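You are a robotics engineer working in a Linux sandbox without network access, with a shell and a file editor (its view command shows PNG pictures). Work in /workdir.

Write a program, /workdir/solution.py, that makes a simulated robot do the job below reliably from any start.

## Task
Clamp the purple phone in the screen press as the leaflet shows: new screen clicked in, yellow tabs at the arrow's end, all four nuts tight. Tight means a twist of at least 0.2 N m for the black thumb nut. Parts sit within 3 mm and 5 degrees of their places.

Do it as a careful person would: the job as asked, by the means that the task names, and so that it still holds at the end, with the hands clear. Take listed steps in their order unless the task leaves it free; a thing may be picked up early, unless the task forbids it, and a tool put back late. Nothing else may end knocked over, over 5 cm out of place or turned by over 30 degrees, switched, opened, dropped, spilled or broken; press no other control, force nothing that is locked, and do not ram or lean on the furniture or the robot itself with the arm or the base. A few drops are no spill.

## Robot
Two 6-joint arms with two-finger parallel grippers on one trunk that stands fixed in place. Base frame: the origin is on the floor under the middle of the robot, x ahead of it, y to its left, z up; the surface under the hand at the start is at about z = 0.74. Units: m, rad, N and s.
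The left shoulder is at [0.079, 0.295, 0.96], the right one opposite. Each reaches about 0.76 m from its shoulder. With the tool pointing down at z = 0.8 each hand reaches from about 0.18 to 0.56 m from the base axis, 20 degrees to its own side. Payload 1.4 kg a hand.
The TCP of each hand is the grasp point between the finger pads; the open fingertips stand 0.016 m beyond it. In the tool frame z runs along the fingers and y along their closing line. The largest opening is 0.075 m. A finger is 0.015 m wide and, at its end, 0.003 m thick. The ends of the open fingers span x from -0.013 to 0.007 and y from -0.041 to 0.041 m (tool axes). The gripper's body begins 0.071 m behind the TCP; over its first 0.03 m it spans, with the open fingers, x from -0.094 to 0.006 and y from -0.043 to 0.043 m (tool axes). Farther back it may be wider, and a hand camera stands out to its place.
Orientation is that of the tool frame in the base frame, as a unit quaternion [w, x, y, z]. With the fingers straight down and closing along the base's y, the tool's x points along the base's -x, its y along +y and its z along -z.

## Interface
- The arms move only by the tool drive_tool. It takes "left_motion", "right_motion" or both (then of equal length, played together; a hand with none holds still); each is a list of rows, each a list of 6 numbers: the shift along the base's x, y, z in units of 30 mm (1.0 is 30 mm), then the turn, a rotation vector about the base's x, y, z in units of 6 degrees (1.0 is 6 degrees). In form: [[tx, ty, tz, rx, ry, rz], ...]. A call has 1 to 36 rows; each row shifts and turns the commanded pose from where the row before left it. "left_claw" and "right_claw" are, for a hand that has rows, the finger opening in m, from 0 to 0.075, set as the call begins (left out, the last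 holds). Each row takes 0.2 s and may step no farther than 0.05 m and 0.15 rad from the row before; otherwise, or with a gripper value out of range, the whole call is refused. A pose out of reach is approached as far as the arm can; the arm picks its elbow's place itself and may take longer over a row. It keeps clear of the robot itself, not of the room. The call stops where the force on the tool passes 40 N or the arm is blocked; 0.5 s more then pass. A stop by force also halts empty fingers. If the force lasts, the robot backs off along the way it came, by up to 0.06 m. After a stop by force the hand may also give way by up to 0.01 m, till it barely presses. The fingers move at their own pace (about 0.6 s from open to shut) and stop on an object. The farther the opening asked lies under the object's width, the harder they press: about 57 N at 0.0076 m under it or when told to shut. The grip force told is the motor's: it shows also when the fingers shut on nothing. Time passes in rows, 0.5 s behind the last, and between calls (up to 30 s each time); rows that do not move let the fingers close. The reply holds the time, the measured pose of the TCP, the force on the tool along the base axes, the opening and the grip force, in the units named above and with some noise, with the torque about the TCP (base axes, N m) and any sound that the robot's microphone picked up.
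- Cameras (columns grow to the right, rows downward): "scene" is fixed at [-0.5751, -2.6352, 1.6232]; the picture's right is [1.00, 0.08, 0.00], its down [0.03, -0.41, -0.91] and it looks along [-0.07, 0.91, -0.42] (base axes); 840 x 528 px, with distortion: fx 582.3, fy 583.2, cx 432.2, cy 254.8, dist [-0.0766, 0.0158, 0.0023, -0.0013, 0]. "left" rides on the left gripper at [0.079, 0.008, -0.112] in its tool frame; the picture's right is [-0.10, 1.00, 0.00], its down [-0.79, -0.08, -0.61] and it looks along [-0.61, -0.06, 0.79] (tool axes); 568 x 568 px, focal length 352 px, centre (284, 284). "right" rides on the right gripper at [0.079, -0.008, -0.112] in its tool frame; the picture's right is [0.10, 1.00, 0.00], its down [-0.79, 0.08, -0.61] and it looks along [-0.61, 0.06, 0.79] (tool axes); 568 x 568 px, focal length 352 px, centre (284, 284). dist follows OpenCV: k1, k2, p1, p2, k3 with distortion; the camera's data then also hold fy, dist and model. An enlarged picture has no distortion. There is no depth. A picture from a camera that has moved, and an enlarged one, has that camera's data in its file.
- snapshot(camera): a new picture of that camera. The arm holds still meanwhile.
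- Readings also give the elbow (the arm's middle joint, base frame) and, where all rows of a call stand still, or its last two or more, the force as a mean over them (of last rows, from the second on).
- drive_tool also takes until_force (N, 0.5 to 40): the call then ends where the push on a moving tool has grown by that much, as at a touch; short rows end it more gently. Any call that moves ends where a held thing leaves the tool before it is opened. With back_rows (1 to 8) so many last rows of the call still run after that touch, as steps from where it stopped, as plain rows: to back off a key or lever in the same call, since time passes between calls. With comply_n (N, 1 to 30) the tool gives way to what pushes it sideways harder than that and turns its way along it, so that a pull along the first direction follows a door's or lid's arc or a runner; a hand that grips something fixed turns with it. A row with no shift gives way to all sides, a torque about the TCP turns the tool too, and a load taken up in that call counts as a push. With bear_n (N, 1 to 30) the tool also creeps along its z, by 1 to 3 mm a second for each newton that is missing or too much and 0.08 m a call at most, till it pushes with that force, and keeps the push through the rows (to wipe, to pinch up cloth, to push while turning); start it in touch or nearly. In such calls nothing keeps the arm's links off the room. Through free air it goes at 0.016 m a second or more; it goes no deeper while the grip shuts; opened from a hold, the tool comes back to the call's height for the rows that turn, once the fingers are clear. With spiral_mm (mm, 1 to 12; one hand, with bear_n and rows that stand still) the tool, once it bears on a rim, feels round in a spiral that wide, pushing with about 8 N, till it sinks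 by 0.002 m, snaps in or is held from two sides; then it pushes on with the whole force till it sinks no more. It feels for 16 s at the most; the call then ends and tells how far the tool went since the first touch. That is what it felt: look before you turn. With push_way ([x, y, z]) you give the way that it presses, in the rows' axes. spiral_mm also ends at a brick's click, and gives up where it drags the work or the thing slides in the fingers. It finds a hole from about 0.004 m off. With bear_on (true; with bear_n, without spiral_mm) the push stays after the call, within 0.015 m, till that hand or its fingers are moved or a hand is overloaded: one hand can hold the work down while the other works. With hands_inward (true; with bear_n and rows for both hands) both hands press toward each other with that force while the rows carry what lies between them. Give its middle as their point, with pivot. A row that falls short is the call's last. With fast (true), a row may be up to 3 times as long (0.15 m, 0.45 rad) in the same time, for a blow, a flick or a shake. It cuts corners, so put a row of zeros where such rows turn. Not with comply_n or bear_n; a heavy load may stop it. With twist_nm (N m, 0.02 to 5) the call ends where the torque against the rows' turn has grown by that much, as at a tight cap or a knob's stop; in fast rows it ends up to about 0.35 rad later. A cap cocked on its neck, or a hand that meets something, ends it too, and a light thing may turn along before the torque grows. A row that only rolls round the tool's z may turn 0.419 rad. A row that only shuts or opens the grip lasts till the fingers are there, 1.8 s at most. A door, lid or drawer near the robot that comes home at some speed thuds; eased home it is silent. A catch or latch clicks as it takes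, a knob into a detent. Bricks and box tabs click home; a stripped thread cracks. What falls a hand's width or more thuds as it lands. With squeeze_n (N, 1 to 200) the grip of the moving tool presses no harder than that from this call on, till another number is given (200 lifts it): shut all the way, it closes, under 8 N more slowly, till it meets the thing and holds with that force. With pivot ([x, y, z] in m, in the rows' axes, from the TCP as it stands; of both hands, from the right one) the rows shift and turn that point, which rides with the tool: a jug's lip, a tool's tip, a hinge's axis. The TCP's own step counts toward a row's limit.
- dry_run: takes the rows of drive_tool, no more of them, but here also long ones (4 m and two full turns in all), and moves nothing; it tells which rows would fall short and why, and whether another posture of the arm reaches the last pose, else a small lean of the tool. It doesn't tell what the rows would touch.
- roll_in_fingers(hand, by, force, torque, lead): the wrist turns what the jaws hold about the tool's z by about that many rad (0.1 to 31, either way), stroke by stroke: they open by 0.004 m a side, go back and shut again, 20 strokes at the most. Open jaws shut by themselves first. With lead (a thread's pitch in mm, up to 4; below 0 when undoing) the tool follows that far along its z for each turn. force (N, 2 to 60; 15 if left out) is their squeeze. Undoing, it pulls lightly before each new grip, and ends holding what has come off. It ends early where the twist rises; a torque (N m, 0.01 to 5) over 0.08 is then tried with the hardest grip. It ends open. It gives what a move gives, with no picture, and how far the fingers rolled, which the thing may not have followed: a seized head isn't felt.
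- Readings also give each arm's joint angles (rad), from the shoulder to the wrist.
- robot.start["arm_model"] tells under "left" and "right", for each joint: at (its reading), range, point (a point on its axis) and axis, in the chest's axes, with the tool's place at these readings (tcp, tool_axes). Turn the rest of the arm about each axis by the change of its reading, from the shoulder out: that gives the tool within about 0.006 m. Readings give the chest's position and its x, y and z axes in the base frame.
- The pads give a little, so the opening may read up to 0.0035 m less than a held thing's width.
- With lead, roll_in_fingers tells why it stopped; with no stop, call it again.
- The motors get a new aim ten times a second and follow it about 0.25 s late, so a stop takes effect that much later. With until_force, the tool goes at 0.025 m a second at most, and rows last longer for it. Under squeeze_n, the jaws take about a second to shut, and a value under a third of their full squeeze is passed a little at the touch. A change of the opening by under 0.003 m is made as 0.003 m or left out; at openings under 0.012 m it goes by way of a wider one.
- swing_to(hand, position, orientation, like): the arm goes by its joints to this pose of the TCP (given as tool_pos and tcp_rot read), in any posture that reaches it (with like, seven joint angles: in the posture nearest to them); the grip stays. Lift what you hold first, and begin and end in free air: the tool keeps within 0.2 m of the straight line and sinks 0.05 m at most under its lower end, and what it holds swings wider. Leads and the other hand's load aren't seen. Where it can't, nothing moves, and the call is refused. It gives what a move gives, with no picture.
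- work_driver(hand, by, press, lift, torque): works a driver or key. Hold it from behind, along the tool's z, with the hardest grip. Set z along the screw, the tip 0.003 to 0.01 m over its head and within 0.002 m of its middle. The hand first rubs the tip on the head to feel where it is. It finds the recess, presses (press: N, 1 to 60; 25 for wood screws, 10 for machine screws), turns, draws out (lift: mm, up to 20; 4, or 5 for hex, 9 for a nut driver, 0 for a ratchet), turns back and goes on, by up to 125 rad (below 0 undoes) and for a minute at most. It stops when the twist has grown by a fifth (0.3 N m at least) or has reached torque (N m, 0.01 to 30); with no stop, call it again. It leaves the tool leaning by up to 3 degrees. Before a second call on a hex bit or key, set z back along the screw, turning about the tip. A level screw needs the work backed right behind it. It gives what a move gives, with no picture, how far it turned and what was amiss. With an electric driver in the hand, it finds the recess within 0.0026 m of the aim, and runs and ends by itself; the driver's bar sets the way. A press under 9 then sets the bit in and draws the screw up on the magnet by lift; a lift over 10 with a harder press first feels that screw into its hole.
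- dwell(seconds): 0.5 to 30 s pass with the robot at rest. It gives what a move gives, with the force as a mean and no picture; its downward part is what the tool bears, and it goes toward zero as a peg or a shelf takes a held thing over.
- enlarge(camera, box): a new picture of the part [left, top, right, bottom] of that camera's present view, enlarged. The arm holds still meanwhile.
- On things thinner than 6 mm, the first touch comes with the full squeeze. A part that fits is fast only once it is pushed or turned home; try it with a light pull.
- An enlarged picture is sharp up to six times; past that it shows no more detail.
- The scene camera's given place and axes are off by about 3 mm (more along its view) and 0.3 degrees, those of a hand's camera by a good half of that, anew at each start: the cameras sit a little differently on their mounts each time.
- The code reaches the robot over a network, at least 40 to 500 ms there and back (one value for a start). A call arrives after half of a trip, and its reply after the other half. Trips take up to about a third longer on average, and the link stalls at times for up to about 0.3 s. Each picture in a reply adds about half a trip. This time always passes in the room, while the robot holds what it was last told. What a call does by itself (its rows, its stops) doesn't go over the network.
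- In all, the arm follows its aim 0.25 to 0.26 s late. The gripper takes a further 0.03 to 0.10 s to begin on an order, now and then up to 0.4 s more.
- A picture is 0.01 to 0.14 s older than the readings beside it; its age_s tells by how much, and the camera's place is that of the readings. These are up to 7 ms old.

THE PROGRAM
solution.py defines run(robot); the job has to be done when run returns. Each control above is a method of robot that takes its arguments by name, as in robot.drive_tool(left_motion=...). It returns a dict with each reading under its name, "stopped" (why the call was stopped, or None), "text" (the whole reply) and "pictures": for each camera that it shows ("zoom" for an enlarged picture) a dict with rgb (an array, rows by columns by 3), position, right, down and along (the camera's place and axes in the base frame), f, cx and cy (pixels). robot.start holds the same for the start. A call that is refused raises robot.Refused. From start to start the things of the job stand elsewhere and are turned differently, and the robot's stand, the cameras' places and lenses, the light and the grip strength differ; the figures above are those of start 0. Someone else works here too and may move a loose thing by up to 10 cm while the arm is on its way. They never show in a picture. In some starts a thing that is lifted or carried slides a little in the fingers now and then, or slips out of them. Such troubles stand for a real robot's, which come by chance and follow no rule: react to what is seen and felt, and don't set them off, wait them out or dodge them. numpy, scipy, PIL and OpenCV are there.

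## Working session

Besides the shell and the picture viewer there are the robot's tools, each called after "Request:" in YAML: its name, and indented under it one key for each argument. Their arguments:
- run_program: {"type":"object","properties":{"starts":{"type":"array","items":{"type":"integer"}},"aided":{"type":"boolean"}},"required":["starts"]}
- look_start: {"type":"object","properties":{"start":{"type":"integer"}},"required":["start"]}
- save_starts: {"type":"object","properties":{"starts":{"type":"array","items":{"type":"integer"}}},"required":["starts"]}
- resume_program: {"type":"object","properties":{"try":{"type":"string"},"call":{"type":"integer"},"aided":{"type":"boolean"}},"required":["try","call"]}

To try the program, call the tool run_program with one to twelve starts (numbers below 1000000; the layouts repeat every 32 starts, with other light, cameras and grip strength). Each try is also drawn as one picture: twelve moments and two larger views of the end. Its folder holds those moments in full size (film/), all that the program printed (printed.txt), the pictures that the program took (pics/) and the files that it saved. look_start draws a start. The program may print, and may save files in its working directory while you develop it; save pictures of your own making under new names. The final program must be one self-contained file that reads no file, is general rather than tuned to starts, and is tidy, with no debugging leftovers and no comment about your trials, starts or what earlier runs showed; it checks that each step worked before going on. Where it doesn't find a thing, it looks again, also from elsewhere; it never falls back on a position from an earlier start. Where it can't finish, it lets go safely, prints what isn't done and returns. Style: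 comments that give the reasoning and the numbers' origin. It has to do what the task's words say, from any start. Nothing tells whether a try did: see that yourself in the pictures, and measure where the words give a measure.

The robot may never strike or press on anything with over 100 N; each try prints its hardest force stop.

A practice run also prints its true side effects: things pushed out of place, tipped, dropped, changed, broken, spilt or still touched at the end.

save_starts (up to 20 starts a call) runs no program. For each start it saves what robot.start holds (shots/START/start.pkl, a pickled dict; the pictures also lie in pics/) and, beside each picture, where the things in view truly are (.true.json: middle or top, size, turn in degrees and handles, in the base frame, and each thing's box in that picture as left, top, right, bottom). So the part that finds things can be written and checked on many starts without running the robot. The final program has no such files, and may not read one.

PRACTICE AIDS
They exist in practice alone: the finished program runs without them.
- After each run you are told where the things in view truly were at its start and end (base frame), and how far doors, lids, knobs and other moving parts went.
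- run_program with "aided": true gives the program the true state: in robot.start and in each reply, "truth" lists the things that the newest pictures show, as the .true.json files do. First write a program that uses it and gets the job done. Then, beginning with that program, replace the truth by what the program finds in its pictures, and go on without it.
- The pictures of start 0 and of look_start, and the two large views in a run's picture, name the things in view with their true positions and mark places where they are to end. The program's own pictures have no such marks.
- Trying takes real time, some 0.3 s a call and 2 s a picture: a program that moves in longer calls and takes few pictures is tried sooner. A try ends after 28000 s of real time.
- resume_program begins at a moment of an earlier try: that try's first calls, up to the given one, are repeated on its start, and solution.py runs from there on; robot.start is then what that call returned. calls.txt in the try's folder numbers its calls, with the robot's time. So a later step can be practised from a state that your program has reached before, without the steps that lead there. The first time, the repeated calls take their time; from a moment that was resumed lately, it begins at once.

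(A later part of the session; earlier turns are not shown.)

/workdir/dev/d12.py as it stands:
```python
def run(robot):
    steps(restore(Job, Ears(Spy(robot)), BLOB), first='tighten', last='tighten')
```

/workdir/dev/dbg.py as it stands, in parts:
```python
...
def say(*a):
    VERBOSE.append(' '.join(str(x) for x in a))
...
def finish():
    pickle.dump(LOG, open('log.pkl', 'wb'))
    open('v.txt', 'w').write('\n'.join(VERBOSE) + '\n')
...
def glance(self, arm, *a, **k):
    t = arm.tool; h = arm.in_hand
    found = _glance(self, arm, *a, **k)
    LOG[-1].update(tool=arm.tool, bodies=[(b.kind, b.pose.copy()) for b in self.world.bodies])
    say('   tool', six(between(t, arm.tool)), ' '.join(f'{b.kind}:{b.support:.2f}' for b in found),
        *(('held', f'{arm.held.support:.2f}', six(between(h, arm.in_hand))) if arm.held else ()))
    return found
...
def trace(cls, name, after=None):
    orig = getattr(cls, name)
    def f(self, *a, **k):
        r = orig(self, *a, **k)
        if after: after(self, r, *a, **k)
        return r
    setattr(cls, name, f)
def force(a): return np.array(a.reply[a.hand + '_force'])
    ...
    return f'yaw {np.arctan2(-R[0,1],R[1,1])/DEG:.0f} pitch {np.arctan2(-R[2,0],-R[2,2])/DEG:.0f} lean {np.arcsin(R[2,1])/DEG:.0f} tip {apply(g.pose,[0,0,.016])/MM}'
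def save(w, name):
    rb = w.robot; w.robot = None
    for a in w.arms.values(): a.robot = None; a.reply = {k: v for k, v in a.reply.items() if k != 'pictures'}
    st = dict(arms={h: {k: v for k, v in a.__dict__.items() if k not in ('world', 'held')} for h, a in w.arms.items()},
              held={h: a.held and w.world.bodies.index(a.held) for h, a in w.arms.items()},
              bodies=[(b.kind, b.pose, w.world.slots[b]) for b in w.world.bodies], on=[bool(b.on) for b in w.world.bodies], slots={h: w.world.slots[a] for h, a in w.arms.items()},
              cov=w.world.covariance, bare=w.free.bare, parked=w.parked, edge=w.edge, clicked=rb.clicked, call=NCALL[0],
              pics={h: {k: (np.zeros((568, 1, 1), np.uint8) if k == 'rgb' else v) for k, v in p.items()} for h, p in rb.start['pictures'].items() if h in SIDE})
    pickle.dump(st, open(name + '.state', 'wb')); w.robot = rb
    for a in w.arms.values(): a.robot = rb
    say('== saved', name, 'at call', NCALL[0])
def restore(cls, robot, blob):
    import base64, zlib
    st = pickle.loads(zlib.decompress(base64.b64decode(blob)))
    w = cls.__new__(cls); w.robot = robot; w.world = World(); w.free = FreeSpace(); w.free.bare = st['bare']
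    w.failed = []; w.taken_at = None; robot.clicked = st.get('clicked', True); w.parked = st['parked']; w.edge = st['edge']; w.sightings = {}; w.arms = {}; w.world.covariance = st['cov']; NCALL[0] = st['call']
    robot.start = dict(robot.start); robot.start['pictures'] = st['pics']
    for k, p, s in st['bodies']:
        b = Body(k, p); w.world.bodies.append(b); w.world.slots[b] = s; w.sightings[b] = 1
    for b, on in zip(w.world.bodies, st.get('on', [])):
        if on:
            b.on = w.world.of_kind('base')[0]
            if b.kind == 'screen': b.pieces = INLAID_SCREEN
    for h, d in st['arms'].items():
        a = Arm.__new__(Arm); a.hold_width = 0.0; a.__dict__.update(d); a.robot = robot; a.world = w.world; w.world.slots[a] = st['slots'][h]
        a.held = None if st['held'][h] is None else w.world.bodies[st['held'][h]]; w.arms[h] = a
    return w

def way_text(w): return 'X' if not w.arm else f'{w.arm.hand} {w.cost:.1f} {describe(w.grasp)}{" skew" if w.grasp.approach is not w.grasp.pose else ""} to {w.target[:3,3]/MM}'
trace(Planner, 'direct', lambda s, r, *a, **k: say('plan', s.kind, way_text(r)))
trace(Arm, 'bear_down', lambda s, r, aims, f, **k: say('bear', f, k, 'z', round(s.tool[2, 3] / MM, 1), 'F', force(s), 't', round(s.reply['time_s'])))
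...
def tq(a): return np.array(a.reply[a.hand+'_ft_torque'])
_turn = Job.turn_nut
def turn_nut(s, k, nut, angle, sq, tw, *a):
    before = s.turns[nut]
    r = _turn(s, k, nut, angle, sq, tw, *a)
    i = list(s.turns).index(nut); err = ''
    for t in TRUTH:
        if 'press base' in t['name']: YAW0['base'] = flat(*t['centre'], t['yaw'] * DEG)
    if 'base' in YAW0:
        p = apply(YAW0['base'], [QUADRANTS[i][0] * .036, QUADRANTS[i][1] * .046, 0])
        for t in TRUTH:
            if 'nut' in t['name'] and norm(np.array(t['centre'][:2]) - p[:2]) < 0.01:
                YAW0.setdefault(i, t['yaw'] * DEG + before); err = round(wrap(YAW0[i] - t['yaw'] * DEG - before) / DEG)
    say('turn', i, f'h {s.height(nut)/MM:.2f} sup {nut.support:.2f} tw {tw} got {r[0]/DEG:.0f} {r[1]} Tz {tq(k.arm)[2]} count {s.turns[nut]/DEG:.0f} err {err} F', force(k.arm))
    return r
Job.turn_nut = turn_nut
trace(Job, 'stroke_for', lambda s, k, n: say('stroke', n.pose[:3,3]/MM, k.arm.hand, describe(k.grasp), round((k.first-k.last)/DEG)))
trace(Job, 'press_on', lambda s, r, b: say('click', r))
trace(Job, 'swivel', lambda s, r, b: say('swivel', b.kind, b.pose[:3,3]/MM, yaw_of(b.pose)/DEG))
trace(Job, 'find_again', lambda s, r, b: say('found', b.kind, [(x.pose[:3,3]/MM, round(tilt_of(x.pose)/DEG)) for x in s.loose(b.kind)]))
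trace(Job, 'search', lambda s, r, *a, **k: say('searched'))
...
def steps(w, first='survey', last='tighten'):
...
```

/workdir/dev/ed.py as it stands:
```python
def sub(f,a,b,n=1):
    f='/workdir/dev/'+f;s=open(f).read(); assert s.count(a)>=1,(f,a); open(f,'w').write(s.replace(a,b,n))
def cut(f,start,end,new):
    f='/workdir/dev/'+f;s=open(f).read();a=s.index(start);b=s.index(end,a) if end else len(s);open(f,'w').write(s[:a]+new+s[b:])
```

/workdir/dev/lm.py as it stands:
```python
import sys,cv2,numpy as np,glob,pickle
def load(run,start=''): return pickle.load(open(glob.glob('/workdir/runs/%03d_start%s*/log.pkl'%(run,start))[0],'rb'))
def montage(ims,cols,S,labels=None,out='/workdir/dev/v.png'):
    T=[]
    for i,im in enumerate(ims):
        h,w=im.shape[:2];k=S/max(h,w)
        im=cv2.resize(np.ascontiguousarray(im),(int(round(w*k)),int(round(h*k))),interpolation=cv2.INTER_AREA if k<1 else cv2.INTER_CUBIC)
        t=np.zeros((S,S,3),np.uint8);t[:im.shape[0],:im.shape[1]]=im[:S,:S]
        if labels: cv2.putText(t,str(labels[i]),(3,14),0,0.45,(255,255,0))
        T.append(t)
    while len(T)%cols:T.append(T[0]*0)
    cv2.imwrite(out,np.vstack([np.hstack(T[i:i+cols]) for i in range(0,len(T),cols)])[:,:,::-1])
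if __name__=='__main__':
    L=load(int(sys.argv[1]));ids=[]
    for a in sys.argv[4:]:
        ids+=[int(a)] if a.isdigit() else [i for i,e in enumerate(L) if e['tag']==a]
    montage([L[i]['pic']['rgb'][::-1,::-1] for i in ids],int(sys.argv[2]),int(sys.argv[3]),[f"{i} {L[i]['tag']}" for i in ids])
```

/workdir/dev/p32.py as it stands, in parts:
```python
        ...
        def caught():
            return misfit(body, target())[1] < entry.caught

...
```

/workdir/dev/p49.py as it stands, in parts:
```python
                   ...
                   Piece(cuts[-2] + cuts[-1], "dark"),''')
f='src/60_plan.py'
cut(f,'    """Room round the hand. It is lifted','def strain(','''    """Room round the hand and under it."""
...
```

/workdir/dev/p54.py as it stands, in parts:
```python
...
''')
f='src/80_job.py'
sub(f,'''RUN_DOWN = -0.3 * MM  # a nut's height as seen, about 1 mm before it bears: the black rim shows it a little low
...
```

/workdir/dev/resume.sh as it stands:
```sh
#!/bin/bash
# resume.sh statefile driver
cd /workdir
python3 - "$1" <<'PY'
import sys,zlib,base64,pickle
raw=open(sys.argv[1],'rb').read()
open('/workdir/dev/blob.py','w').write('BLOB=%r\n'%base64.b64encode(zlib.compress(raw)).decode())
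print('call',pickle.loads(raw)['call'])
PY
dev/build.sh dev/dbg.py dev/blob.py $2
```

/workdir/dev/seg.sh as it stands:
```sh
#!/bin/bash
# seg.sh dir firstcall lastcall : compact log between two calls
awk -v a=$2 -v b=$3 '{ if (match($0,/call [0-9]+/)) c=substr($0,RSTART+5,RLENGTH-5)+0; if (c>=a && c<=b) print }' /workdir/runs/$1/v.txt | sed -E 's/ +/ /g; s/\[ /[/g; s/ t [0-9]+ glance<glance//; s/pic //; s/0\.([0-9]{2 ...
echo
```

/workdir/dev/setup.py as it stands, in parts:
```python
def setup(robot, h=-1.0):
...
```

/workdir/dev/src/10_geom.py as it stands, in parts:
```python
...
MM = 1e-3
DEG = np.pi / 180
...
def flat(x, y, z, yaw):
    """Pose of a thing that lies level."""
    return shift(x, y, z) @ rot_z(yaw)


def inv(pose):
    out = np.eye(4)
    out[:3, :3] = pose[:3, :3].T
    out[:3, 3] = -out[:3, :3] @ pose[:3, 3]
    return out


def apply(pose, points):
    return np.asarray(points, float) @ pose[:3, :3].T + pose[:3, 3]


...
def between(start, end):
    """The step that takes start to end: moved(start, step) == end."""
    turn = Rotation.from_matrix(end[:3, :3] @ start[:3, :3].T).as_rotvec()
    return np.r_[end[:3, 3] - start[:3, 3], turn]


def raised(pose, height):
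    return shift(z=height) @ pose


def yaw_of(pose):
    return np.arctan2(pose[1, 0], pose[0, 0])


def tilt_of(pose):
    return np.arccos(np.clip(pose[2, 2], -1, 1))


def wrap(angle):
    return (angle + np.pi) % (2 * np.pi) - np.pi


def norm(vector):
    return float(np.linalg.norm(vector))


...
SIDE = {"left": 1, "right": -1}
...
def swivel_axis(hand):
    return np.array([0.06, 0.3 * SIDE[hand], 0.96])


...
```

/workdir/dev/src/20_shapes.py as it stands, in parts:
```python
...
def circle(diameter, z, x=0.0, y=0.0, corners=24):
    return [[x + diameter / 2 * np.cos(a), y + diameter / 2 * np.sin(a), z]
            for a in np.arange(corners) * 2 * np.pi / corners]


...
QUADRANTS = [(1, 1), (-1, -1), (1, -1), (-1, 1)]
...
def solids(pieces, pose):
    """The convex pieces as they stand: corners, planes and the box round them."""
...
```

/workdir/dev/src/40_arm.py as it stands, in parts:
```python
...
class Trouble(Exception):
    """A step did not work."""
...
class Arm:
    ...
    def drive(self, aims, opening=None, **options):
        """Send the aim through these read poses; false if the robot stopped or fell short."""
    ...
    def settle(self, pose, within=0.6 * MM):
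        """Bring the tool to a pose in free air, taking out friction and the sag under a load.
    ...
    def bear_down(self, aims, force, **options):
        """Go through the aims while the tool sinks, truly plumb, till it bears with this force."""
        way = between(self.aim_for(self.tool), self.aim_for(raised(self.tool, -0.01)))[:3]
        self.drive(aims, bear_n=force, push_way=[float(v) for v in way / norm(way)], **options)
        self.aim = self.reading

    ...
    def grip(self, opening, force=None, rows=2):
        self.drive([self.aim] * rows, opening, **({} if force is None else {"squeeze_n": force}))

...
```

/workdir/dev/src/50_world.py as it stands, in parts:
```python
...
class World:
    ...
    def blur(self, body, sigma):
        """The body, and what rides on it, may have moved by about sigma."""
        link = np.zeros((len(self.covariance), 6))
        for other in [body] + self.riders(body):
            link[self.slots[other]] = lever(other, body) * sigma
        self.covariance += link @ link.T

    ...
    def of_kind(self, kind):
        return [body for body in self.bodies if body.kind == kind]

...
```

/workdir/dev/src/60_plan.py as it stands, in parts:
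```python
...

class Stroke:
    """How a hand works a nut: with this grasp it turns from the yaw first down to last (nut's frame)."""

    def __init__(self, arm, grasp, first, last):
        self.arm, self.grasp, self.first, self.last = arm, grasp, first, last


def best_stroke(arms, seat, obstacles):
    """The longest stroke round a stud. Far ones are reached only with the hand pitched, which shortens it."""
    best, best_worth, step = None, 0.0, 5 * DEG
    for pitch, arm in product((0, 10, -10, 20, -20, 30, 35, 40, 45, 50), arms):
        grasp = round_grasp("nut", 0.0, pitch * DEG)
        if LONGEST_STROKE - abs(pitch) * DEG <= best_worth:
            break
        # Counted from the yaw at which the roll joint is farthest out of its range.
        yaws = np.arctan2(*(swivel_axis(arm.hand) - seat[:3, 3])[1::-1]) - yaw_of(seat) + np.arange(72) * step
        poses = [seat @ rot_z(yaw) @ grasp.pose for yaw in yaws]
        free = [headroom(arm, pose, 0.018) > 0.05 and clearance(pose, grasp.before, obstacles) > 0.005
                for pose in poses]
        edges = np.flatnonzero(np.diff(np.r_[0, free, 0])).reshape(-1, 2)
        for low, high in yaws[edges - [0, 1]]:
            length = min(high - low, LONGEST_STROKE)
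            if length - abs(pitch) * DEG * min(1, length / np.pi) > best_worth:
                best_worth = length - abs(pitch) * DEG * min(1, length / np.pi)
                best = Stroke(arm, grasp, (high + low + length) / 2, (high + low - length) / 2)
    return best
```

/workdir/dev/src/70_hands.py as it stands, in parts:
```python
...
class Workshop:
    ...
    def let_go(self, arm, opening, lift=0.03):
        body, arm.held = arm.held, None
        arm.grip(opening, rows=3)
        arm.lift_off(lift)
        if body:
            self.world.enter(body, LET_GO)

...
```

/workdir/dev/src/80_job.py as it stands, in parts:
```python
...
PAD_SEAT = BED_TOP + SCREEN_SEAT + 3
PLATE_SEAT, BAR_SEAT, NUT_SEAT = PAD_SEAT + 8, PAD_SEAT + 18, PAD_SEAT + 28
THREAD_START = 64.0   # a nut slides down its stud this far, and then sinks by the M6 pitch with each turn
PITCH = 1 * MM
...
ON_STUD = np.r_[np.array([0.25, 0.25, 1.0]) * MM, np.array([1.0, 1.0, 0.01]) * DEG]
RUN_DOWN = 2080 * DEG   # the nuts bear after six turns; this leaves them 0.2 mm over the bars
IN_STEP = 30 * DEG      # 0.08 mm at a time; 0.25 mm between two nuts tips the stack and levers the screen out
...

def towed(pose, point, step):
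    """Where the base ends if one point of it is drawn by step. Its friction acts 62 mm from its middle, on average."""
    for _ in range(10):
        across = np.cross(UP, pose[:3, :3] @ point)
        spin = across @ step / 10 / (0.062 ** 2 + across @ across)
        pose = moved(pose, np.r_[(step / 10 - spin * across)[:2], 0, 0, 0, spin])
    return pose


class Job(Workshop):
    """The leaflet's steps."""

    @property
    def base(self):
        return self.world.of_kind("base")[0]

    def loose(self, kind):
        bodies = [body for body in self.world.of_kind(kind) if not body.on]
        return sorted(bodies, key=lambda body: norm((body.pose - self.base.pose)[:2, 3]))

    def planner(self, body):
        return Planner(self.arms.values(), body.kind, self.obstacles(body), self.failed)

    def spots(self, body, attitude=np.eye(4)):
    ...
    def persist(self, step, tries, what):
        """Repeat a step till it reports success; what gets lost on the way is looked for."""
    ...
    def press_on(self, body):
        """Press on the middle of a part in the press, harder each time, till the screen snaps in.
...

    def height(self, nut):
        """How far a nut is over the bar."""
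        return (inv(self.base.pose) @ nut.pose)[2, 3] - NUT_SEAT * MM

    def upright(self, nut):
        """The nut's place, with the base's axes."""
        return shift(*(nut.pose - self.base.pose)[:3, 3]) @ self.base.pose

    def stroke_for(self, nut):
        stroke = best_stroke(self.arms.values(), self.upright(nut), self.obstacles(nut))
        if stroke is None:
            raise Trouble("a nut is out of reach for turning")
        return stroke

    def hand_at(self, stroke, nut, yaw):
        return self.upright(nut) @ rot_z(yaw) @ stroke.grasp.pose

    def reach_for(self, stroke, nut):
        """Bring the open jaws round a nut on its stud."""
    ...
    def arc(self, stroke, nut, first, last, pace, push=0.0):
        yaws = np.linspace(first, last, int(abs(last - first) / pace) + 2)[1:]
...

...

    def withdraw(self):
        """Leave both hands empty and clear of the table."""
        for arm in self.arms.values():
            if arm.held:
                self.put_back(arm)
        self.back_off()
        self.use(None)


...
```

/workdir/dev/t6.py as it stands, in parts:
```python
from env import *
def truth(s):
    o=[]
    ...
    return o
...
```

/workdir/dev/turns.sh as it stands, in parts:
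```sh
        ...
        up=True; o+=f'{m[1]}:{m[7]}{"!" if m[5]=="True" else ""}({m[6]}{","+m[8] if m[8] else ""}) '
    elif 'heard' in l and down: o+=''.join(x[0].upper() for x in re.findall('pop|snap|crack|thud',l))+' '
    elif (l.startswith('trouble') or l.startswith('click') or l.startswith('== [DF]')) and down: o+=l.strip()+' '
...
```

```bash
cd /workdir/dev; cat > p55.py <<'EOF'
from ed import *
f='src/60_plan.py'
cut(f,'class Stroke:','def best_stroke(','''# How a hand works a nut: with this grasp it turns from the yaw first to the yaw last (base's axes).
Stroke = namedtuple("Stroke", "arm grasp first last")


''')
f='src/80_job.py'
cut(f,'RUN_DOWN = ','\n\ndef towed','''RUN_DOWN = 2140 * DEG   # the nuts bear after 6.1 turns; this leaves them 0.15 mm over the bars
IN_STEP = 30 * DEG      # 0.08 mm at a time; 0.25 mm between two nuts tips the stack and levers the screen out
# The twist (N m) for each round over the nuts: twice that asked for, since each nut eases its neighbours.
# A weak grip slips before that, so the last rounds ask for less.
TWISTS = [0.4] * 12 + [0.3] * 6
''')
cut(f,'    def turn_nut(','    def withdraw(','''    def turn_nut(self, stroke, nut, squeeze, twist, pace):
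        """One stroke, leaving the jaws shut. Gives the angle turned clockwise and whether the twist ended it."""
        arm, _, first, last = stroke
        self.world.blur(nut, [0, 0, 0.2 * MM, 0, 0, 0])
        self.glance(arm)
        if norm(between(arm.tool, self.hand_at(stroke, nut, first))[:3]) > 1.5 * MM:
            arm.settle(self.hand_at(stroke, nut, first))
        arm.grip(0.0, squeeze, rows=1)
        if abs(arm.width - stroke.grasp.width) > 0.003:
            raise Trouble("the fingers missed a nut")
        if self.turns[nut] < 60 * DEG:
            # Till its thread has caught, a nut has to be kept down, or the hand's unsteadiness lifts it off.
            arm.bear_down([arm.aim] * 4, 3)
            start, sunk = arm.tool, (self.hand_at(stroke, nut, first) - arm.tool)[2, 3]
            arm.bear_down(self.arc(stroke, nut, first, last, pace, sunk), 3, twist_nm=twist)
        else:
            start = arm.tool
            arm.drive(self.arc(stroke, nut, first, last, pace, 1.5 * MM), twist_nm=twist)
        turned = (first - last) / 2 - wrap(yaw_of(arm.tool @ inv(start)) + (first - last) / 2)
        self.turns[nut] += turned
        nut.pose = raised(nut.pose, -PITCH * turned / (2 * np.pi))
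        return turned, "torque grew" in (arm.reply["stopped"] or "")

    def swing_back(self, stroke, nut, turned):
        arm = stroke.arm
        arm.grip(stroke.grasp.before, rows=1)
        arm.drive(self.arc(stroke, nut, stroke.first - turned, stroke.first, 0.135))
        arm.settle(self.hand_at(stroke, nut, stroke.first), 1.2 * MM)

    def run_down(self, stroke, nut):
        """Turn a nut down to just over the bar. The count of its turns tells its height to 0.03 mm, the
        camera only to 1 mm; that shows, though, whether the thread has caught."""
        self.reach_for(stroke, nut)
        for _ in range(60):
            last = max(stroke.first - RUN_DOWN + self.turns[nut], stroke.last)
            turned, _ = self.turn_nut(stroke._replace(last=last), nut, 20, 0.25, 0.135)
            sunk = THREAD_START * MM - (inv(self.base.pose) @ nut.pose)[2, 3]
            if sunk < PITCH * self.turns[nut] / (2 * np.pi) - 1.5 * MM:
                self.turns[nut] = max(0.0, 2 * np.pi * sunk / PITCH)
            if self.turns[nut] > RUN_DOWN - 8 * DEG:
                break
            self.swing_back(stroke, nut, turned)
        self.let_go(stroke.arm, stroke.grasp.before)
        return self.turns[nut] > RUN_DOWN - 8 * DEG

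    def go_round(self, strokes, angle, twist):
        """Turn each nut by up to this angle, the one with the fewest turns first.
        True if all met the twist and gave little more than the hand's own spring, some 15 degrees."""
        firm = []
        for nut in sorted(strokes, key=lambda nut: angle * self.turns[nut]):
            middle = (strokes[nut].first + strokes[nut].last) / 2
            stroke = strokes[nut]._replace(first=middle + angle / 2, last=middle - angle / 2)
            self.reach_for(stroke, nut)
            turned, stopped = self.turn_nut(stroke, nut, 57, twist, 0.06)
            self.let_go(stroke.arm, stroke.grasp.before)
            firm.append(stopped and turned < 20 * DEG)
        return all(firm)

    def draw_up(self, strokes):
        """Tighten all nuts in step. If the screen has popped out, slacken them and click it in again."""
        if not any(self.go_round(strokes, IN_STEP, twist) for twist in TWISTS):
            raise Trouble("a nut keeps turning")
        self.robot.dwell(seconds=2)
        if self.robot.clicked or self.press_on(self.world.of_kind("plate")[0]):
            return True
        while max(self.turns.values()) > RUN_DOWN - IN_STEP:
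            self.go_round(strokes, -2 * IN_STEP, 1.0)
        self.press_on(self.world.of_kind("plate")[0])
        return False

    def tighten(self):
        nuts = self.world.of_kind("nut")
        strokes = {nut: self.stroke_for(nut) for nut in nuts}
        self.turns = dict.fromkeys(nuts, 0.0)
        for nut in nuts:
            self.persist(lambda: self.run_down(strokes[nut], nut), 3, "a nut would not run down")
        self.persist(lambda: self.draw_up(strokes), 3, "the nuts would not tighten with the screen clicked in")

''')
cut(f,'    def height(self, nut):','    def upright(','')
sub(f,'''PLATE_SEAT, BAR_SEAT, NUT_SEAT = PAD_SEAT + 8, PAD_SEAT + 18, PAD_SEAT + 28''','''PLATE_SEAT, BAR_SEAT = PAD_SEAT + 8, PAD_SEAT + 18''')
sub(f,'''    """The leaflet's steps."""
''','''    """The leaflet's steps."""

    def __init__(self, robot):
        super().__init__(robot)
        self.turns = {}   # how far each nut has been turned onto its stud
''')
f='dbg.py'
cut(f,"_turn = Job.turn_nut","trace(Job, 'stroke_for'",'''_turn = Job.turn_nut
Job.height = lambda s, nut: (inv(s.base.pose) @ nut.pose)[2, 3] - 0.0585
def quadrant(s, nut): return QUADRANTS.index(tuple(np.sign((inv(s.base.pose) @ nut.pose)[:2, 3]).astype(int)))
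def true_yaw(i):
    for t in TRUTH:
        if 'press base' in t['name']: YAW0['base'] = flat(*t['centre'], t['yaw'] * DEG)
    if 'base' in YAW0:
        p = apply(YAW0['base'], [QUADRANTS[i][0] * .036, QUADRANTS[i][1] * .046, 0])
        for t in TRUTH:
            if 'nut' in t['name'] and norm(np.array(t['centre'][:2]) - p[:2]) < 0.01: return t['yaw'] * DEG
def turn_nut(s, k, nut, sq, tw, *a):
    i = quadrant(s, nut); err = ''
    if i not in YAW0 and true_yaw(i) is not None: YAW0[i] = true_yaw(i) + s.turns[nut]
    r = _turn(s, k, nut, sq, tw, *a)
    if i in YAW0 and true_yaw(i) is not None: err = round(wrap(YAW0[i] - true_yaw(i) - s.turns[nut]) / DEG)
    say('turn', i, f'h {s.height(nut)/MM:.2f} sup {nut.support:.2f} tw {tw} got {r[0]/DEG:.0f} {r[1]} Tz {tq(k.arm)[2]} count {s.turns[nut]/DEG:.0f} err {err} F', force(k.arm))
    return r
Job.turn_nut = turn_nut
''')
EOF
python3 p55.py; cat > d13.py <<'EOF'
def run(robot):
    w, nuts = setup(robot); w.robot.clicked = False
    try:
        strokes = {n: w.stroke_for(n) for n in nuts}
        w.turns = dict(zip(nuts, np.array([2330, 2300, 2330, 2300]) * DEG))
        while max(w.turns.values()) > RUN_DOWN - IN_STEP:
            w.go_round(strokes, -2 * IN_STEP, 1.0)
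        if w.press_on(w.world.of_kind("plate")[0]):
            say('== DONE', w.draw_up(strokes))
    except Exception:
        say(traceback.format_exc())
    finish()
EOF
./resume.sh runs/055_start7/nut.state "dev/setup.py dev/d13.py"
```

```text
call 495
```

Request:
resume_program:
  try: "055_start7"
  call: 2044
  aided: true

```text
start 7: the program ran to its end; ended at 7488 s after 864 calls; force stops 0; side effects: none; picture: runs/063_start7/film.png
truly, at the start (base frame, m): screen press base middle [0.563, 0.097, 0.775], turned -77.0 degrees; purple phone middle [0.405, 0.348, 0.756], turned -69.0 degrees; yellow cushion pad middle [0.573, 0.413, 0.756], turned -69.0 degrees; pressure plate middle [0.593, -0.18, 0.757], turned -90.0 degrees; blue end stop middle [0.414, 0.12, 0.753], turned 48.0 degrees; red clamp bar middle [0.518, -0.18, 0.757], turned -90.0 degrees; blue end stop middle [0.386, 0.012, 0.753], turned -14.0 degrees; red clamp bar middle [0.463, -0.18, 0.757], turned -90.0 degrees; new black screen middle [0.489, 0.38, 0.753], turned -69.0 degrees; black thumb nut middle [0.32, -0.1, 0.748], turned -151.0 degrees; black thumb nut middle [0.331, -0.157, 0.748], turned 20.0 degrees; black thumb nut middle [0.332, -0.218, 0.748], turned -26.0 degrees; black thumb nut middle [0.522, -0.317, 0.748], turned 151.0 degrees; clamp rest middle [0.503, -0.18, 0.746], turned -90.0 degrees; phone rest middle [0.489, 0.38, 0.746], turned -69.0 degrees
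truly, at the end (base frame, m): screen press base middle [0.563, 0.097, 0.775], turned -77.0 degrees; purple phone middle [0.564, 0.096, 0.766], turned -77.0 degrees; yellow cushion pad middle [0.565, 0.097, 0.774], turned -77.0 degrees; pressure plate middle [0.565, 0.096, 0.783], turned -77.0 degrees; red clamp bar middle [0.57, 0.062, 0.793], turned -167.0 degrees; blue end stop middle [0.579, 0.03, 0.769], turned -77.0 degrees; red clamp bar middle [0.555, 0.131, 0.793], turned 13.0 degrees; new black screen middle [0.564, 0.096, 0.769], turned -77.0 degrees; black thumb nut middle [0.615, 0.072, 0.807], turned -114.0 degrees; black thumb nut middle [0.599, 0.142, 0.807], turned 168.0 degrees; black thumb nut middle [0.526, 0.051, 0.806], turned -172.0 degrees; black thumb nut middle [0.51, 0.122, 0.806], turned 63.0 degrees; leaflet middle [0.807, 0.113, 0.873], turned -95.0 degrees; clamp rest middle [0.503, -0.18, 0.746], turned -90.0 degrees; phone rest middle [0.489, 0.38, 0.746], turned -69.0 degrees; screw stand middle [0.588, -0.64, 0.746], turned -90.0 degrees
```

```bash
cd /workdir; sed -i 's/ and down: o+=/: o+=/g' dev/turns.sh; dev/turns.sh 063_start7; tail -3 runs/063_start7/v.txt
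```

```text
left pitch 45 110; left pitch 10 200; left pitch 20 150; left pitch 45 135; 
0:2271(-0.18,1) S P 2:2271(-0.07,-1) S P 1:2243(-0.57,48) 3:2241(-0.14,2) 0:2212(-0.03,-8) 2:2212(-0.11,-8) 1:2186(-0.28,17) 3:2182(-0.13,3) 2:2152(-0.08,-8) 0:2152(-0.07,-9) 1:2126(-0.06,11) 3:2123(-0.1,1) 2:2093(-0.03,-9) 0:2093(-0.08,-11) 1:2067(-0.02,10) 3:2064(-0.11,0) S click True 3:2093(0.09,1) 1:2096(0.08,10) 0:2123(0.06,-11) 2:2122(0.07,-9) 3:2122(0.04,0) 1:2125(0.04,11) 2:2152(0.09,-11) 0:2151(0.06,-10) 3:2151(0.08,1) 1:2154(0.11,11) 0:2180(0.14,-10) 2:2181(0.07,-11) 3:2181(0.04,0) P 1:2183(0.11,10) 0:2210(0.09,-10) S P 2:2211(0.09,-11) 3:2211(0.1,-1) 1:2211(0.34,8) 0:2239(0.13,-9) 2:2240(0.03,-11) 3:2239(0.18,-6) 1:2221!(-0.06,0) 0:2269(0.08,-9) 2:2270(0.04,-10) 1:2232!(-0.1,-10) 3:2268(0.26,-12) S 0:2297(0.23,-9) 2:2298(0.31,-11) 1:2250!(-0.03,-21) 3:2293!(-0.1,-13) 0:2326(0.26,-10) 2:2326(0.31,-11) 1:2270!(-0.06,-22) 3:2317!(0.02,-15) 0:2355(0.24,-11) 2:2354(0.34,-18) 1:2295!(-0.07,-29) 3:2345(0.35,-28) 2:2360!(-0.09,-18) 0:2383(0.34,-11) 1:2311!(0.04,-29) 3:2374(0.29,-30) 2:2383!(-0.14,-23) 0:2412(0.25,-13) 1:2337!(-0.16,-40) 3:2401!(-0.04,-30) 2:2408!(-0.05,-22) 0:2440(0.32,-19) 1:2346!(-0.03,-40) 3:2404!(-0.24,-31) 2:2410!(-0.09,-21) 0:2441!(-0.2,-20)  
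turn 0 h -0.96 sup 0.88 tw 0.3 got 2 True Tz -0.2 count 2441 err -20 F [-6.5  3.8 -0.5]
  grip left 0.039 -> 0.0394 0.0 F [-0.4  0.3  0.3]
== DONE True
```

```bash
cd /workdir/dev; cat env.py | head -40; cat t42.py; cat t37.py | head -40
```

```text
import sys,glob,pickle,json,time;sys.path.insert(0,'/workdir/dev')
for f in sorted(glob.glob('/workdir/dev/src/*.py')): exec(compile(open(f).read(),f,'exec'))
from lm import montage
from kin import things
np.set_printoptions(precision=2,suppress=True,linewidth=180)
NAMES={'screen press base':'base','purple phone':'phone','new black screen':'screen','yellow cushion pad':'pad','pressure plate':'plate','red clamp bar':'bar','blue end stop':'stop','black thumb nut':'nut'}
def load(run,s): return pickle.load(open('/workdir/runs/%03d_start%d/log.pkl'%(run,s),'rb'))
class Fake:
    def __init__(s,n): s.start=pickle.load(open(f'/workdir/shots/{n}/start.pkl','rb'))
def mkview(a,e):
    a.reply=e['reply']
    return View(dict(rgb=e['rgb'],f=e['f'],cx=e['c'][0],cy=e['c'][1]),a.tool,a.mount,hand_shape(round(a.width,4)),a.gain)
def draw(v,bodies,scene=(),k=1):
    im=np.clip(v.rgb,0,255).astype(np.uint8);im=cv2.resize(im,None,fx=k,fy=k,interpolation=cv2.INTER_CUBIC)
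    for b in bodies:
        P,N,O=outline(v,b,list(bodies)+list(scene))
        if not len(P): continue
        uv=v.project(apply(b.pose,P))
        for u in uv: cv2.circle(im,tuple(((u+.5)*k*8-4).astype(int)),8,(255,0,255),-1,cv2.LINE_AA,3)
    return im
from truthworld import *
def describe(g):
    R = g.pose[:3, :3]
    return f'p{np.arctan2(-R[2,0],-R[2,2])/DEG:.0f}'+('l' if abs(R[2,1])>.01 else '')+('s' if g.approach is not g.pose else '')
# nuts: plan each loose nut (with stand-up) onto the far stud
for s in (map(int,sys.argv[1:]) if sys.argv[1:] else range(32)):
    w=truth_world(s,Job);o=f'{s:2d}';t0=time.time()
    for k in ('phone','screen','pad','plate','bar','stop'):
        for b in w.world.of_kind(k): w.world.bodies.remove(b)
    for poses,b in zip(sorted(SEATS['nut'],key=lambda p:-(w.base.pose@p[0])[0,3]),w.loose('nut')):
        got=[]
        w.set_down=lambda way,body:(got.append(way),setattr(body,'pose',levelled(way.target,0) if tilt_of(way.target)<30*DEG else way.target))
        w.carry=lambda way,body,*a:(got.append(way),True)[1];w.sits=lambda *a:True
        o+=f' |{b.pose[0,3]:.2f}T{tilt_of(b.pose)/DEG:.0f}:'
        try:
            for _ in range(4):
                if w.bring(b,poses): break
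        except Trouble as t: o+='X'+str(t)
        o+='>'.join(f'{g.arm.hand[0]}{g.cost:.0f}' for g in got)
        b.pose=w.base.pose@poses[0]
    print(o,f'{time.time()-t0:.0f}s',flush=True)
from truthworld import *
COL=dict(base=(150,150,150),stop=(60,90,255),phone=(160,60,200),screen=(20,20,20),pad=(240,220,30),plate=(200,210,230),bar=(230,40,40),nut=(0,0,0))
def top(w,k=900):
    im=np.full((int(.62*k),int(1.0*k),3),(112,157,140),np.uint8)
    def px(p): return np.c_[(.6-p[:,1])*k,(.72-p[:,0])*k].astype(np.int32)
    for r in w.rests: cv2.fillConvexPoly(im,px(apply(r,[[.11,.135,0],[-.11,.135,0],[-.11,-.135,0],[.11,-.135,0]])),(235,235,225))
    for b in w.world.bodies:
        for i,(c,*_) in enumerate(solids(b.pieces,b.pose)):
            cv2.polylines(im,[cv2.convexHull(px(c))],True,COL[b.kind],2)
    for h in SIDE:
        c=px(swivel_axis(h)[None])[0]
        for r in (.5,.55): cv2.circle(im,tuple(int(v) for v in c),int(r*k),(255,255,255) if h=='left' else (255,200,0),1)
    return im
if __name__=='__main__':
    S=list(map(int,sys.argv[1:]));ims=[]
    for s in S:
        w=truth_world(s,Job);im=top(w);cv2.putText(im,str(s),(10,30),0,1,(0,0,0),2);ims.append(im)
        print(s,'edge',round(w.edge,3),[(b.kind,(b.pose[:2,3]/MM).round().tolist(),round(yaw_of(b.pose)/DEG)) for b in w.world.bodies if b.kind in('base','pad','plate','bar')])
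    cv2.imwrite('v.png',np.vstack([np.hstack(ims[i:i+2]) for i in range(0,len(ims),2)])[...,::-1])
```

```bash
cd /workdir/dev; cat truthworld.py; cat > st.py <<'EOF'
# offline: the program's own saved state
from env import *
import base64, zlib
_src=open('/workdir/dev/dbg.py').read()
NCALL=[0]
exec(_src[_src.index('def restore'):_src.index('def way_text')])
exec(_src[_src.index('def describe'):_src.index('def save')])
exec(_src[_src.index('def way_text'):_src.index("trace(Planner")])
class R0:
    start={}
def saved(run,s,name):
    raw=open('/workdir/runs/%03d_start%d/%s.state'%(run,s,name),'rb').read()
    w=restore(Job,R0(),base64.b64encode(zlib.compress(raw))); w.rests=[]; return w
COL=dict(base=(150,150,150),stop=(60,90,255),phone=(160,60,200),screen=(20,20,20),pad=(240,220,30),plate=(200,210,230),bar=(230,40,40),nut=(0,0,0))
def top(w,k=900):
    im=np.full((int(.62*k),int(1.0*k),3),(112,157,140),np.uint8)
    def px(p): return np.c_[(.6-p[:,1])*k,(.72-p[:,0])*k].astype(np.int32)
    for p in px(w.free.points[w.free.bare]): cv2.circle(im,tuple(int(v) for v in p),2,(90,135,118),-1)
    for b in w.world.bodies:
        for i,(c,*_) in enumerate(solids(b.pieces,b.pose)):
            cv2.polylines(im,[cv2.convexHull(px(c))],True,COL[b.kind],2)
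    for h in SIDE:
        c=px(swivel_axis(h)[None])[0]
        for r in (.5,.55): cv2.circle(im,tuple(int(v) for v in c),int(r*k),(255,255,255) if h=='left' else (255,200,0),1)
    return im
EOF
cat > t46.py <<'EOF'
from st import *
a=saved(55,29,'pad');b=saved(55,23,'bar')
for w in (a,b): print([(x.kind,(x.pose[:3,3]/MM).round().tolist(),round(yaw_of(x.pose)/DEG),round(tilt_of(x.pose)/DEG)) for x in w.world.bodies if not x.on])
cv2.imwrite('v.png',np.hstack([top(a,780),top(b,780)])[...,::-1])
EOF
python3 t46.py; ./seg.sh 055_start23 401 429 250 | tail -7; grep -n "^plan" ../runs/055_start23/v.txt | tail -24 | head -6
```

```text
from env import *
from t6 import truth
HEIGHT=dict(base=70,stop=26,phone=8,screen=3,pad=8,plate=10,bar=10,nut=17)
def truth_world(s,cls=None):
    w=(cls or Workshop)(Fake(s));T=truth(s)
    for k,c,y,t in T:
        if k=='nut':
            p=shift(*c)@rot_z(y*DEG)@rot_y(t['tilt']*DEG)@shift(z=-.0085)
        else: p=flat(c[0],c[1],TABLE+LOOKS[k][1]*MM,y*DEG)
        w.world.enter(Body(k,p),LYING)
    P=w.free.points;bare=P[...,0]>w.edge+.01
    rests=[w.world.of_kind('screen')[0].pose]
    bars=w.world.of_kind('bar');pl=w.world.of_kind('plate')[0]
    far=min(bars,key=lambda b:norm((b.pose-pl.pose)[:3,3]));near=max(bars,key=lambda b:norm((b.pose-pl.pose)[:3,3]))
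    r=far.pose.copy();r[:3,3]+=(near.pose-far.pose)[:3,3]*15/55;rests.append(r)
    for r in rests:
        l=apply(inv(r),P);bare&=~((abs(l[...,0])<.11)&(abs(l[...,1])<.135))
    w.free.bare=bare;w.rests=rests
    return w
if __name__=='__main__':
    for s in range(32):
        w=truth_world(s);print(s,round(w.edge,3),w.missing(),[round(t[3]['tilt']) for t in truth(s) if t[0]=='nut'],w.world.of_kind('base')[0].pose[:2,3].round(2),'maxfree',w.free.distances(w.world.bodies).max().round(3))
    a=w.arms['left'];p=shift(.4,.3,.8)@pointing(0);o=w.obstacles()
    for f in (lambda:a.room_at(p),lambda:clearance(p,.05,o),lambda:w.free.spots('bar',w.world.bodies),lambda:grasps(w.world.of_kind('plate')[0])):
        t=time.time();[f() for _ in range(3)];print((time.time()-t)/3)
[('base', [530.0, 181.0, 740.0], 14, 0), ('bar', [585.0, -27.0, 752.0], 86, 0), ('bar', [530.0, -23.0, 752.0], 86, 0), ('plate', [659.0, -33.0, 752.0], 86, 0), ('nut', [550.0, 69.0, 740.0], 0, 0), ('nut', [462.0, 48.0, 740.0], 0, 0), ('nut', [386.0, -31.0, 740.0], 0, 0), ('nut', [458.0, -190.0, 740.0], 0, 0)]
[('base', [512.0, 86.0, 740.0], 1, 0), ('nut', [594.0, -33.0, 740.0], 0, 0), ('nut', [725.0, 91.0, 740.0], 0, 0), ('nut', [404.0, -269.0, 740.0], 0, 0), ('nut', [400.0, -194.0, 740.0], 0, 0)]
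[107 call 410 t 859 sight_nut<f]; nut True [594.9 -37.2 740.2] 1 .97; settle right [0.4 -0.6 0.4 -0. -0. 0. ] F [2.3 0.7 0.2]; grip right 0.0 -> 0.0251 25.6 F [-10.8 -5.3 1. ]
[108 call 416]; tool [-0.3 0.5 0.1 0. 0. 0. ] stop:.86 bar:.87 held 1.00 [0. -0. 0. 0. 0. 0.]; take nut True
[109 call 420]; tool [-0.7 0.4 -0.8 -0. 0.2 0. ] phone:.83 pad:1.00 base:.88 stop:.96 stop:.67 bar:.93 bar:.89 plate:1.00 held 1.00 [0. -0. 0. 0. 0. -0.]; settle right [0. 0.4 0.1 0. 0. 0. ] F [1.5 1.7 1.1]
[110 call 422]; tool [0.1 0. 1.1 0.1 -0. 0. ] phone:.88 pad:.97 base:.89 stop:1.00 bar:.95 bar:.88 plate:1.00 held .97 [0. -0. 0. 0. 0. 0.]; misfit nut [0.4 1.2] [0.2 0.4 1.2 0.1 -0. 0.1]; bear 3 {} z 824.1 F [-4.8 -2.3 5.3] t 885
[111 call 424]; tool [0.1 0.3 1.3 0.1 -0.1 0. ] phone:.91 pad:1.00 base:.93 stop:1.00 bar:.96 bar:.87 plate:1.00 held 1.00 [0. -0. 0. -0. 0. 0.]; misfit nut [1.5 0.5] [-1.2 -0.8 0.5 0.1 0.2 0.1]; put True; grip right 0.032 -> 0.0321 0.0 F [-4.9 -4.6 
[112 call 427]; tool [-0.4 0.2 -0.6 -0. 0.1 0. ] phone:1.00 pad:1.00 base:.90 stop:1.00 bar:.94 bar:.93 nut:.92 plate:1.00; misfit nut [0.1 -0.1] [-0. -0.1 -0.1 0.3 -0.2 0. ]; sits nut True .92; misfit nut [181.2 -64.2] [176.5 -41.1 -64.2 0.1 -0.2 -1

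364:plan bar right 1.2 yaw -0 pitch -0 lean 0 tip [0.  0.  1.5] to [340.  25. 740.]
389:plan bar left 0.7 yaw 180 pitch -10 lean 0 tip [0.  0.  2.4] to [548.4  85.5 789.1]
422:plan bar right 2.0 yaw -0 pitch 30 lean 0 tip [0. 0. 4.] to [476.4  84.2 789. ]
486:plan nut right 2.0 yaw 15 pitch 30 lean 0 tip [1.2 0.3 5.7] to [549.7  40.9 804.3]
541:plan nut X
542:plan nut X
```

View /workdir/dev/v.png

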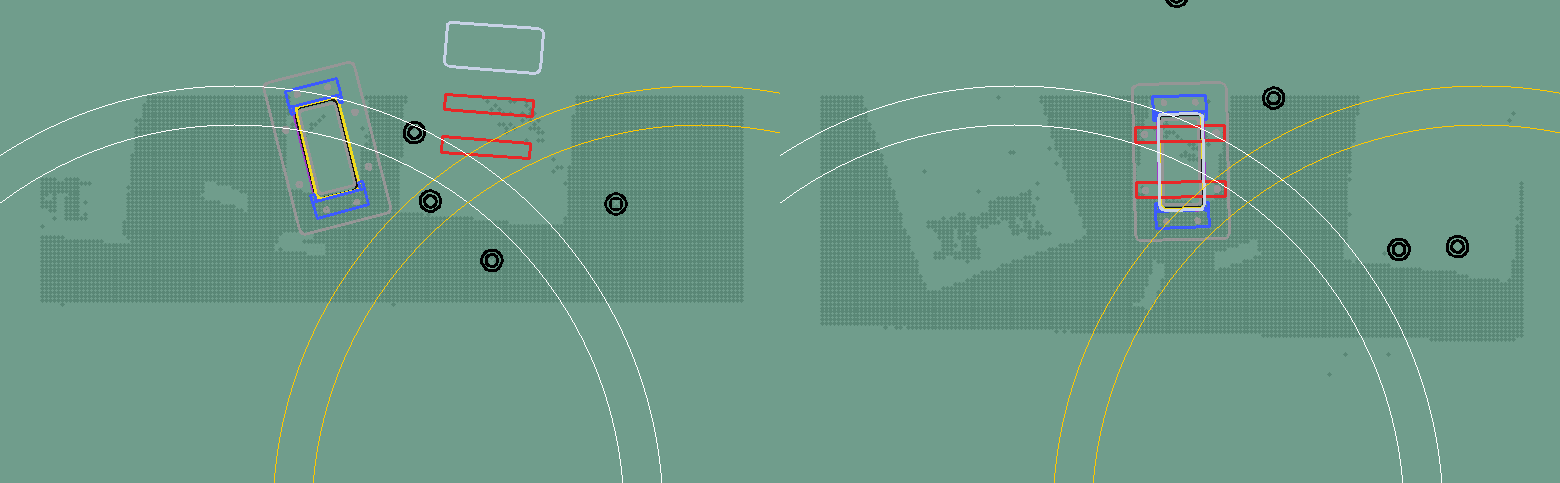

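```bash
cd /workdir; ls dev | head -150; wc -l dev/src/*; cat dev/build.sh dev/from.sh dev/st.py
```

```text
base0.py
blob.py
build.sh
bundle.py
calib.py
camerr.py
collect_arm.py
d1.py
d10.py
d11.py
d12.py
d13.py
d14.py
d15.py
d16.py
d17.py
d18.py
d2.py
d3.py
d4.py
d5.py
d6.py
d7.py
d8.py
d9.py
d_survey.py
dbg.py
ed.py
env.py
errdata.pkl
from.sh
init.pkl
kin.py
kin0.py
layouts.png
layouts.py
lm.py
m.py
models0.py
multi.py
p32.py
p40.py
p41.py
p42.py
p43.py
p44.py
p45.py
p46.py
p47.py
p48.py
p49.py
p50.py
p51.py
p52.py
p53.py
p54.py
p55.py
pushes.py
puts.sh
radial.pkl
resume.sh
seg.sh
setup.py
show.py
slides.py
src
src_bak1
src_bak2
src_bak3
src_bak4
src_bak5
src_bak6
st.py
sum.sh
t1.py
t10.py
t11.py
t12.py
t13.py
t14.py
t15.py
t16.py
t17.py
t18.py
t19.py
t2.py
t20.py
t21.py
t22.py
t23.py
t24.py
t25.py
t26.py
t27.py
t28.py
t29.py
t3.py
t30.py
t31.py
t32.py
t33.py
t34.py
t35.py
t36.py
t37.py
t38.py
t39.py
t4.py
t40.py
t41.py
t42.py
t43.py
t44.py
t45.py
t46.py
t5.py
t6.py
t7.py
t8.py
t9.py
truthworld.py
turns.sh
tw.sh
v.png
v1.png
   176 dev/src/10_geom.py
   139 dev/src/20_shapes.py
   258 dev/src/30_vision.py
   238 dev/src/40_arm.py
   105 dev/src/50_world.py
   185 dev/src/55_find.py
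   127 dev/src/57_map.py
   229 dev/src/60_plan.py
   405 dev/src/70_hands.py
   461 dev/src/80_job.py
  2323 total
#!/bin/bash
# build.sh [extra files]: concatenate the sources (and test drivers) into solution.py
cd /workdir; cat dev/src/*.py "$@" > solution.py; python3 -m py_compile solution.py
#!/bin/bash
# from.sh try statename first last: build a resume driver
cd /workdir; echo "def run(robot):
    steps(restore(Job, Ears(Spy(robot)), BLOB), first='$3', last='$4')" > dev/d12.py
dev/resume.sh runs/$1/$2.state dev/d12.py
# offline: the program's own saved state
from env import *
import base64, zlib
_src=open('/workdir/dev/dbg.py').read()
NCALL=[0]
exec(_src[_src.index('def restore'):_src.index('def way_text')])
exec(_src[_src.index('def describe'):_src.index('def save')])
exec(_src[_src.index('def way_text'):_src.index("trace(Planner")])
class R0:
    start={}
def saved(run,s,name):
    raw=open('/workdir/runs/%03d_start%d/%s.state'%(run,s,name),'rb').read()
    w=restore(Job,R0(),base64.b64encode(zlib.compress(raw))); w.rests=[]; return w
COL=dict(base=(150,150,150),stop=(60,90,255),phone=(160,60,200),screen=(20,20,20),pad=(240,220,30),plate=(200,210,230),bar=(230,40,40),nut=(0,0,0))
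def top(w,k=900):
    im=np.full((int(.62*k),int(1.0*k),3),(112,157,140),np.uint8)
    def px(p): return np.c_[(.6-p[:,1])*k,(.72-p[:,0])*k].astype(np.int32)
    for p in px(w.free.points[w.free.bare]): cv2.circle(im,tuple(int(v) for v in p),2,(90,135,118),-1)
    for b in w.world.bodies:
        for i,(c,*_) in enumerate(solids(b.pieces,b.pose)):
            cv2.polylines(im,[cv2.convexHull(px(c))],True,COL[b.kind],2)
    for h in SIDE:
        c=px(swivel_axis(h)[None])[0]
        for r in (.5,.55): cv2.circle(im,tuple(int(v) for v in c),int(r*k),(255,255,255) if h=='left' else (255,200,0),1)
    return im
```

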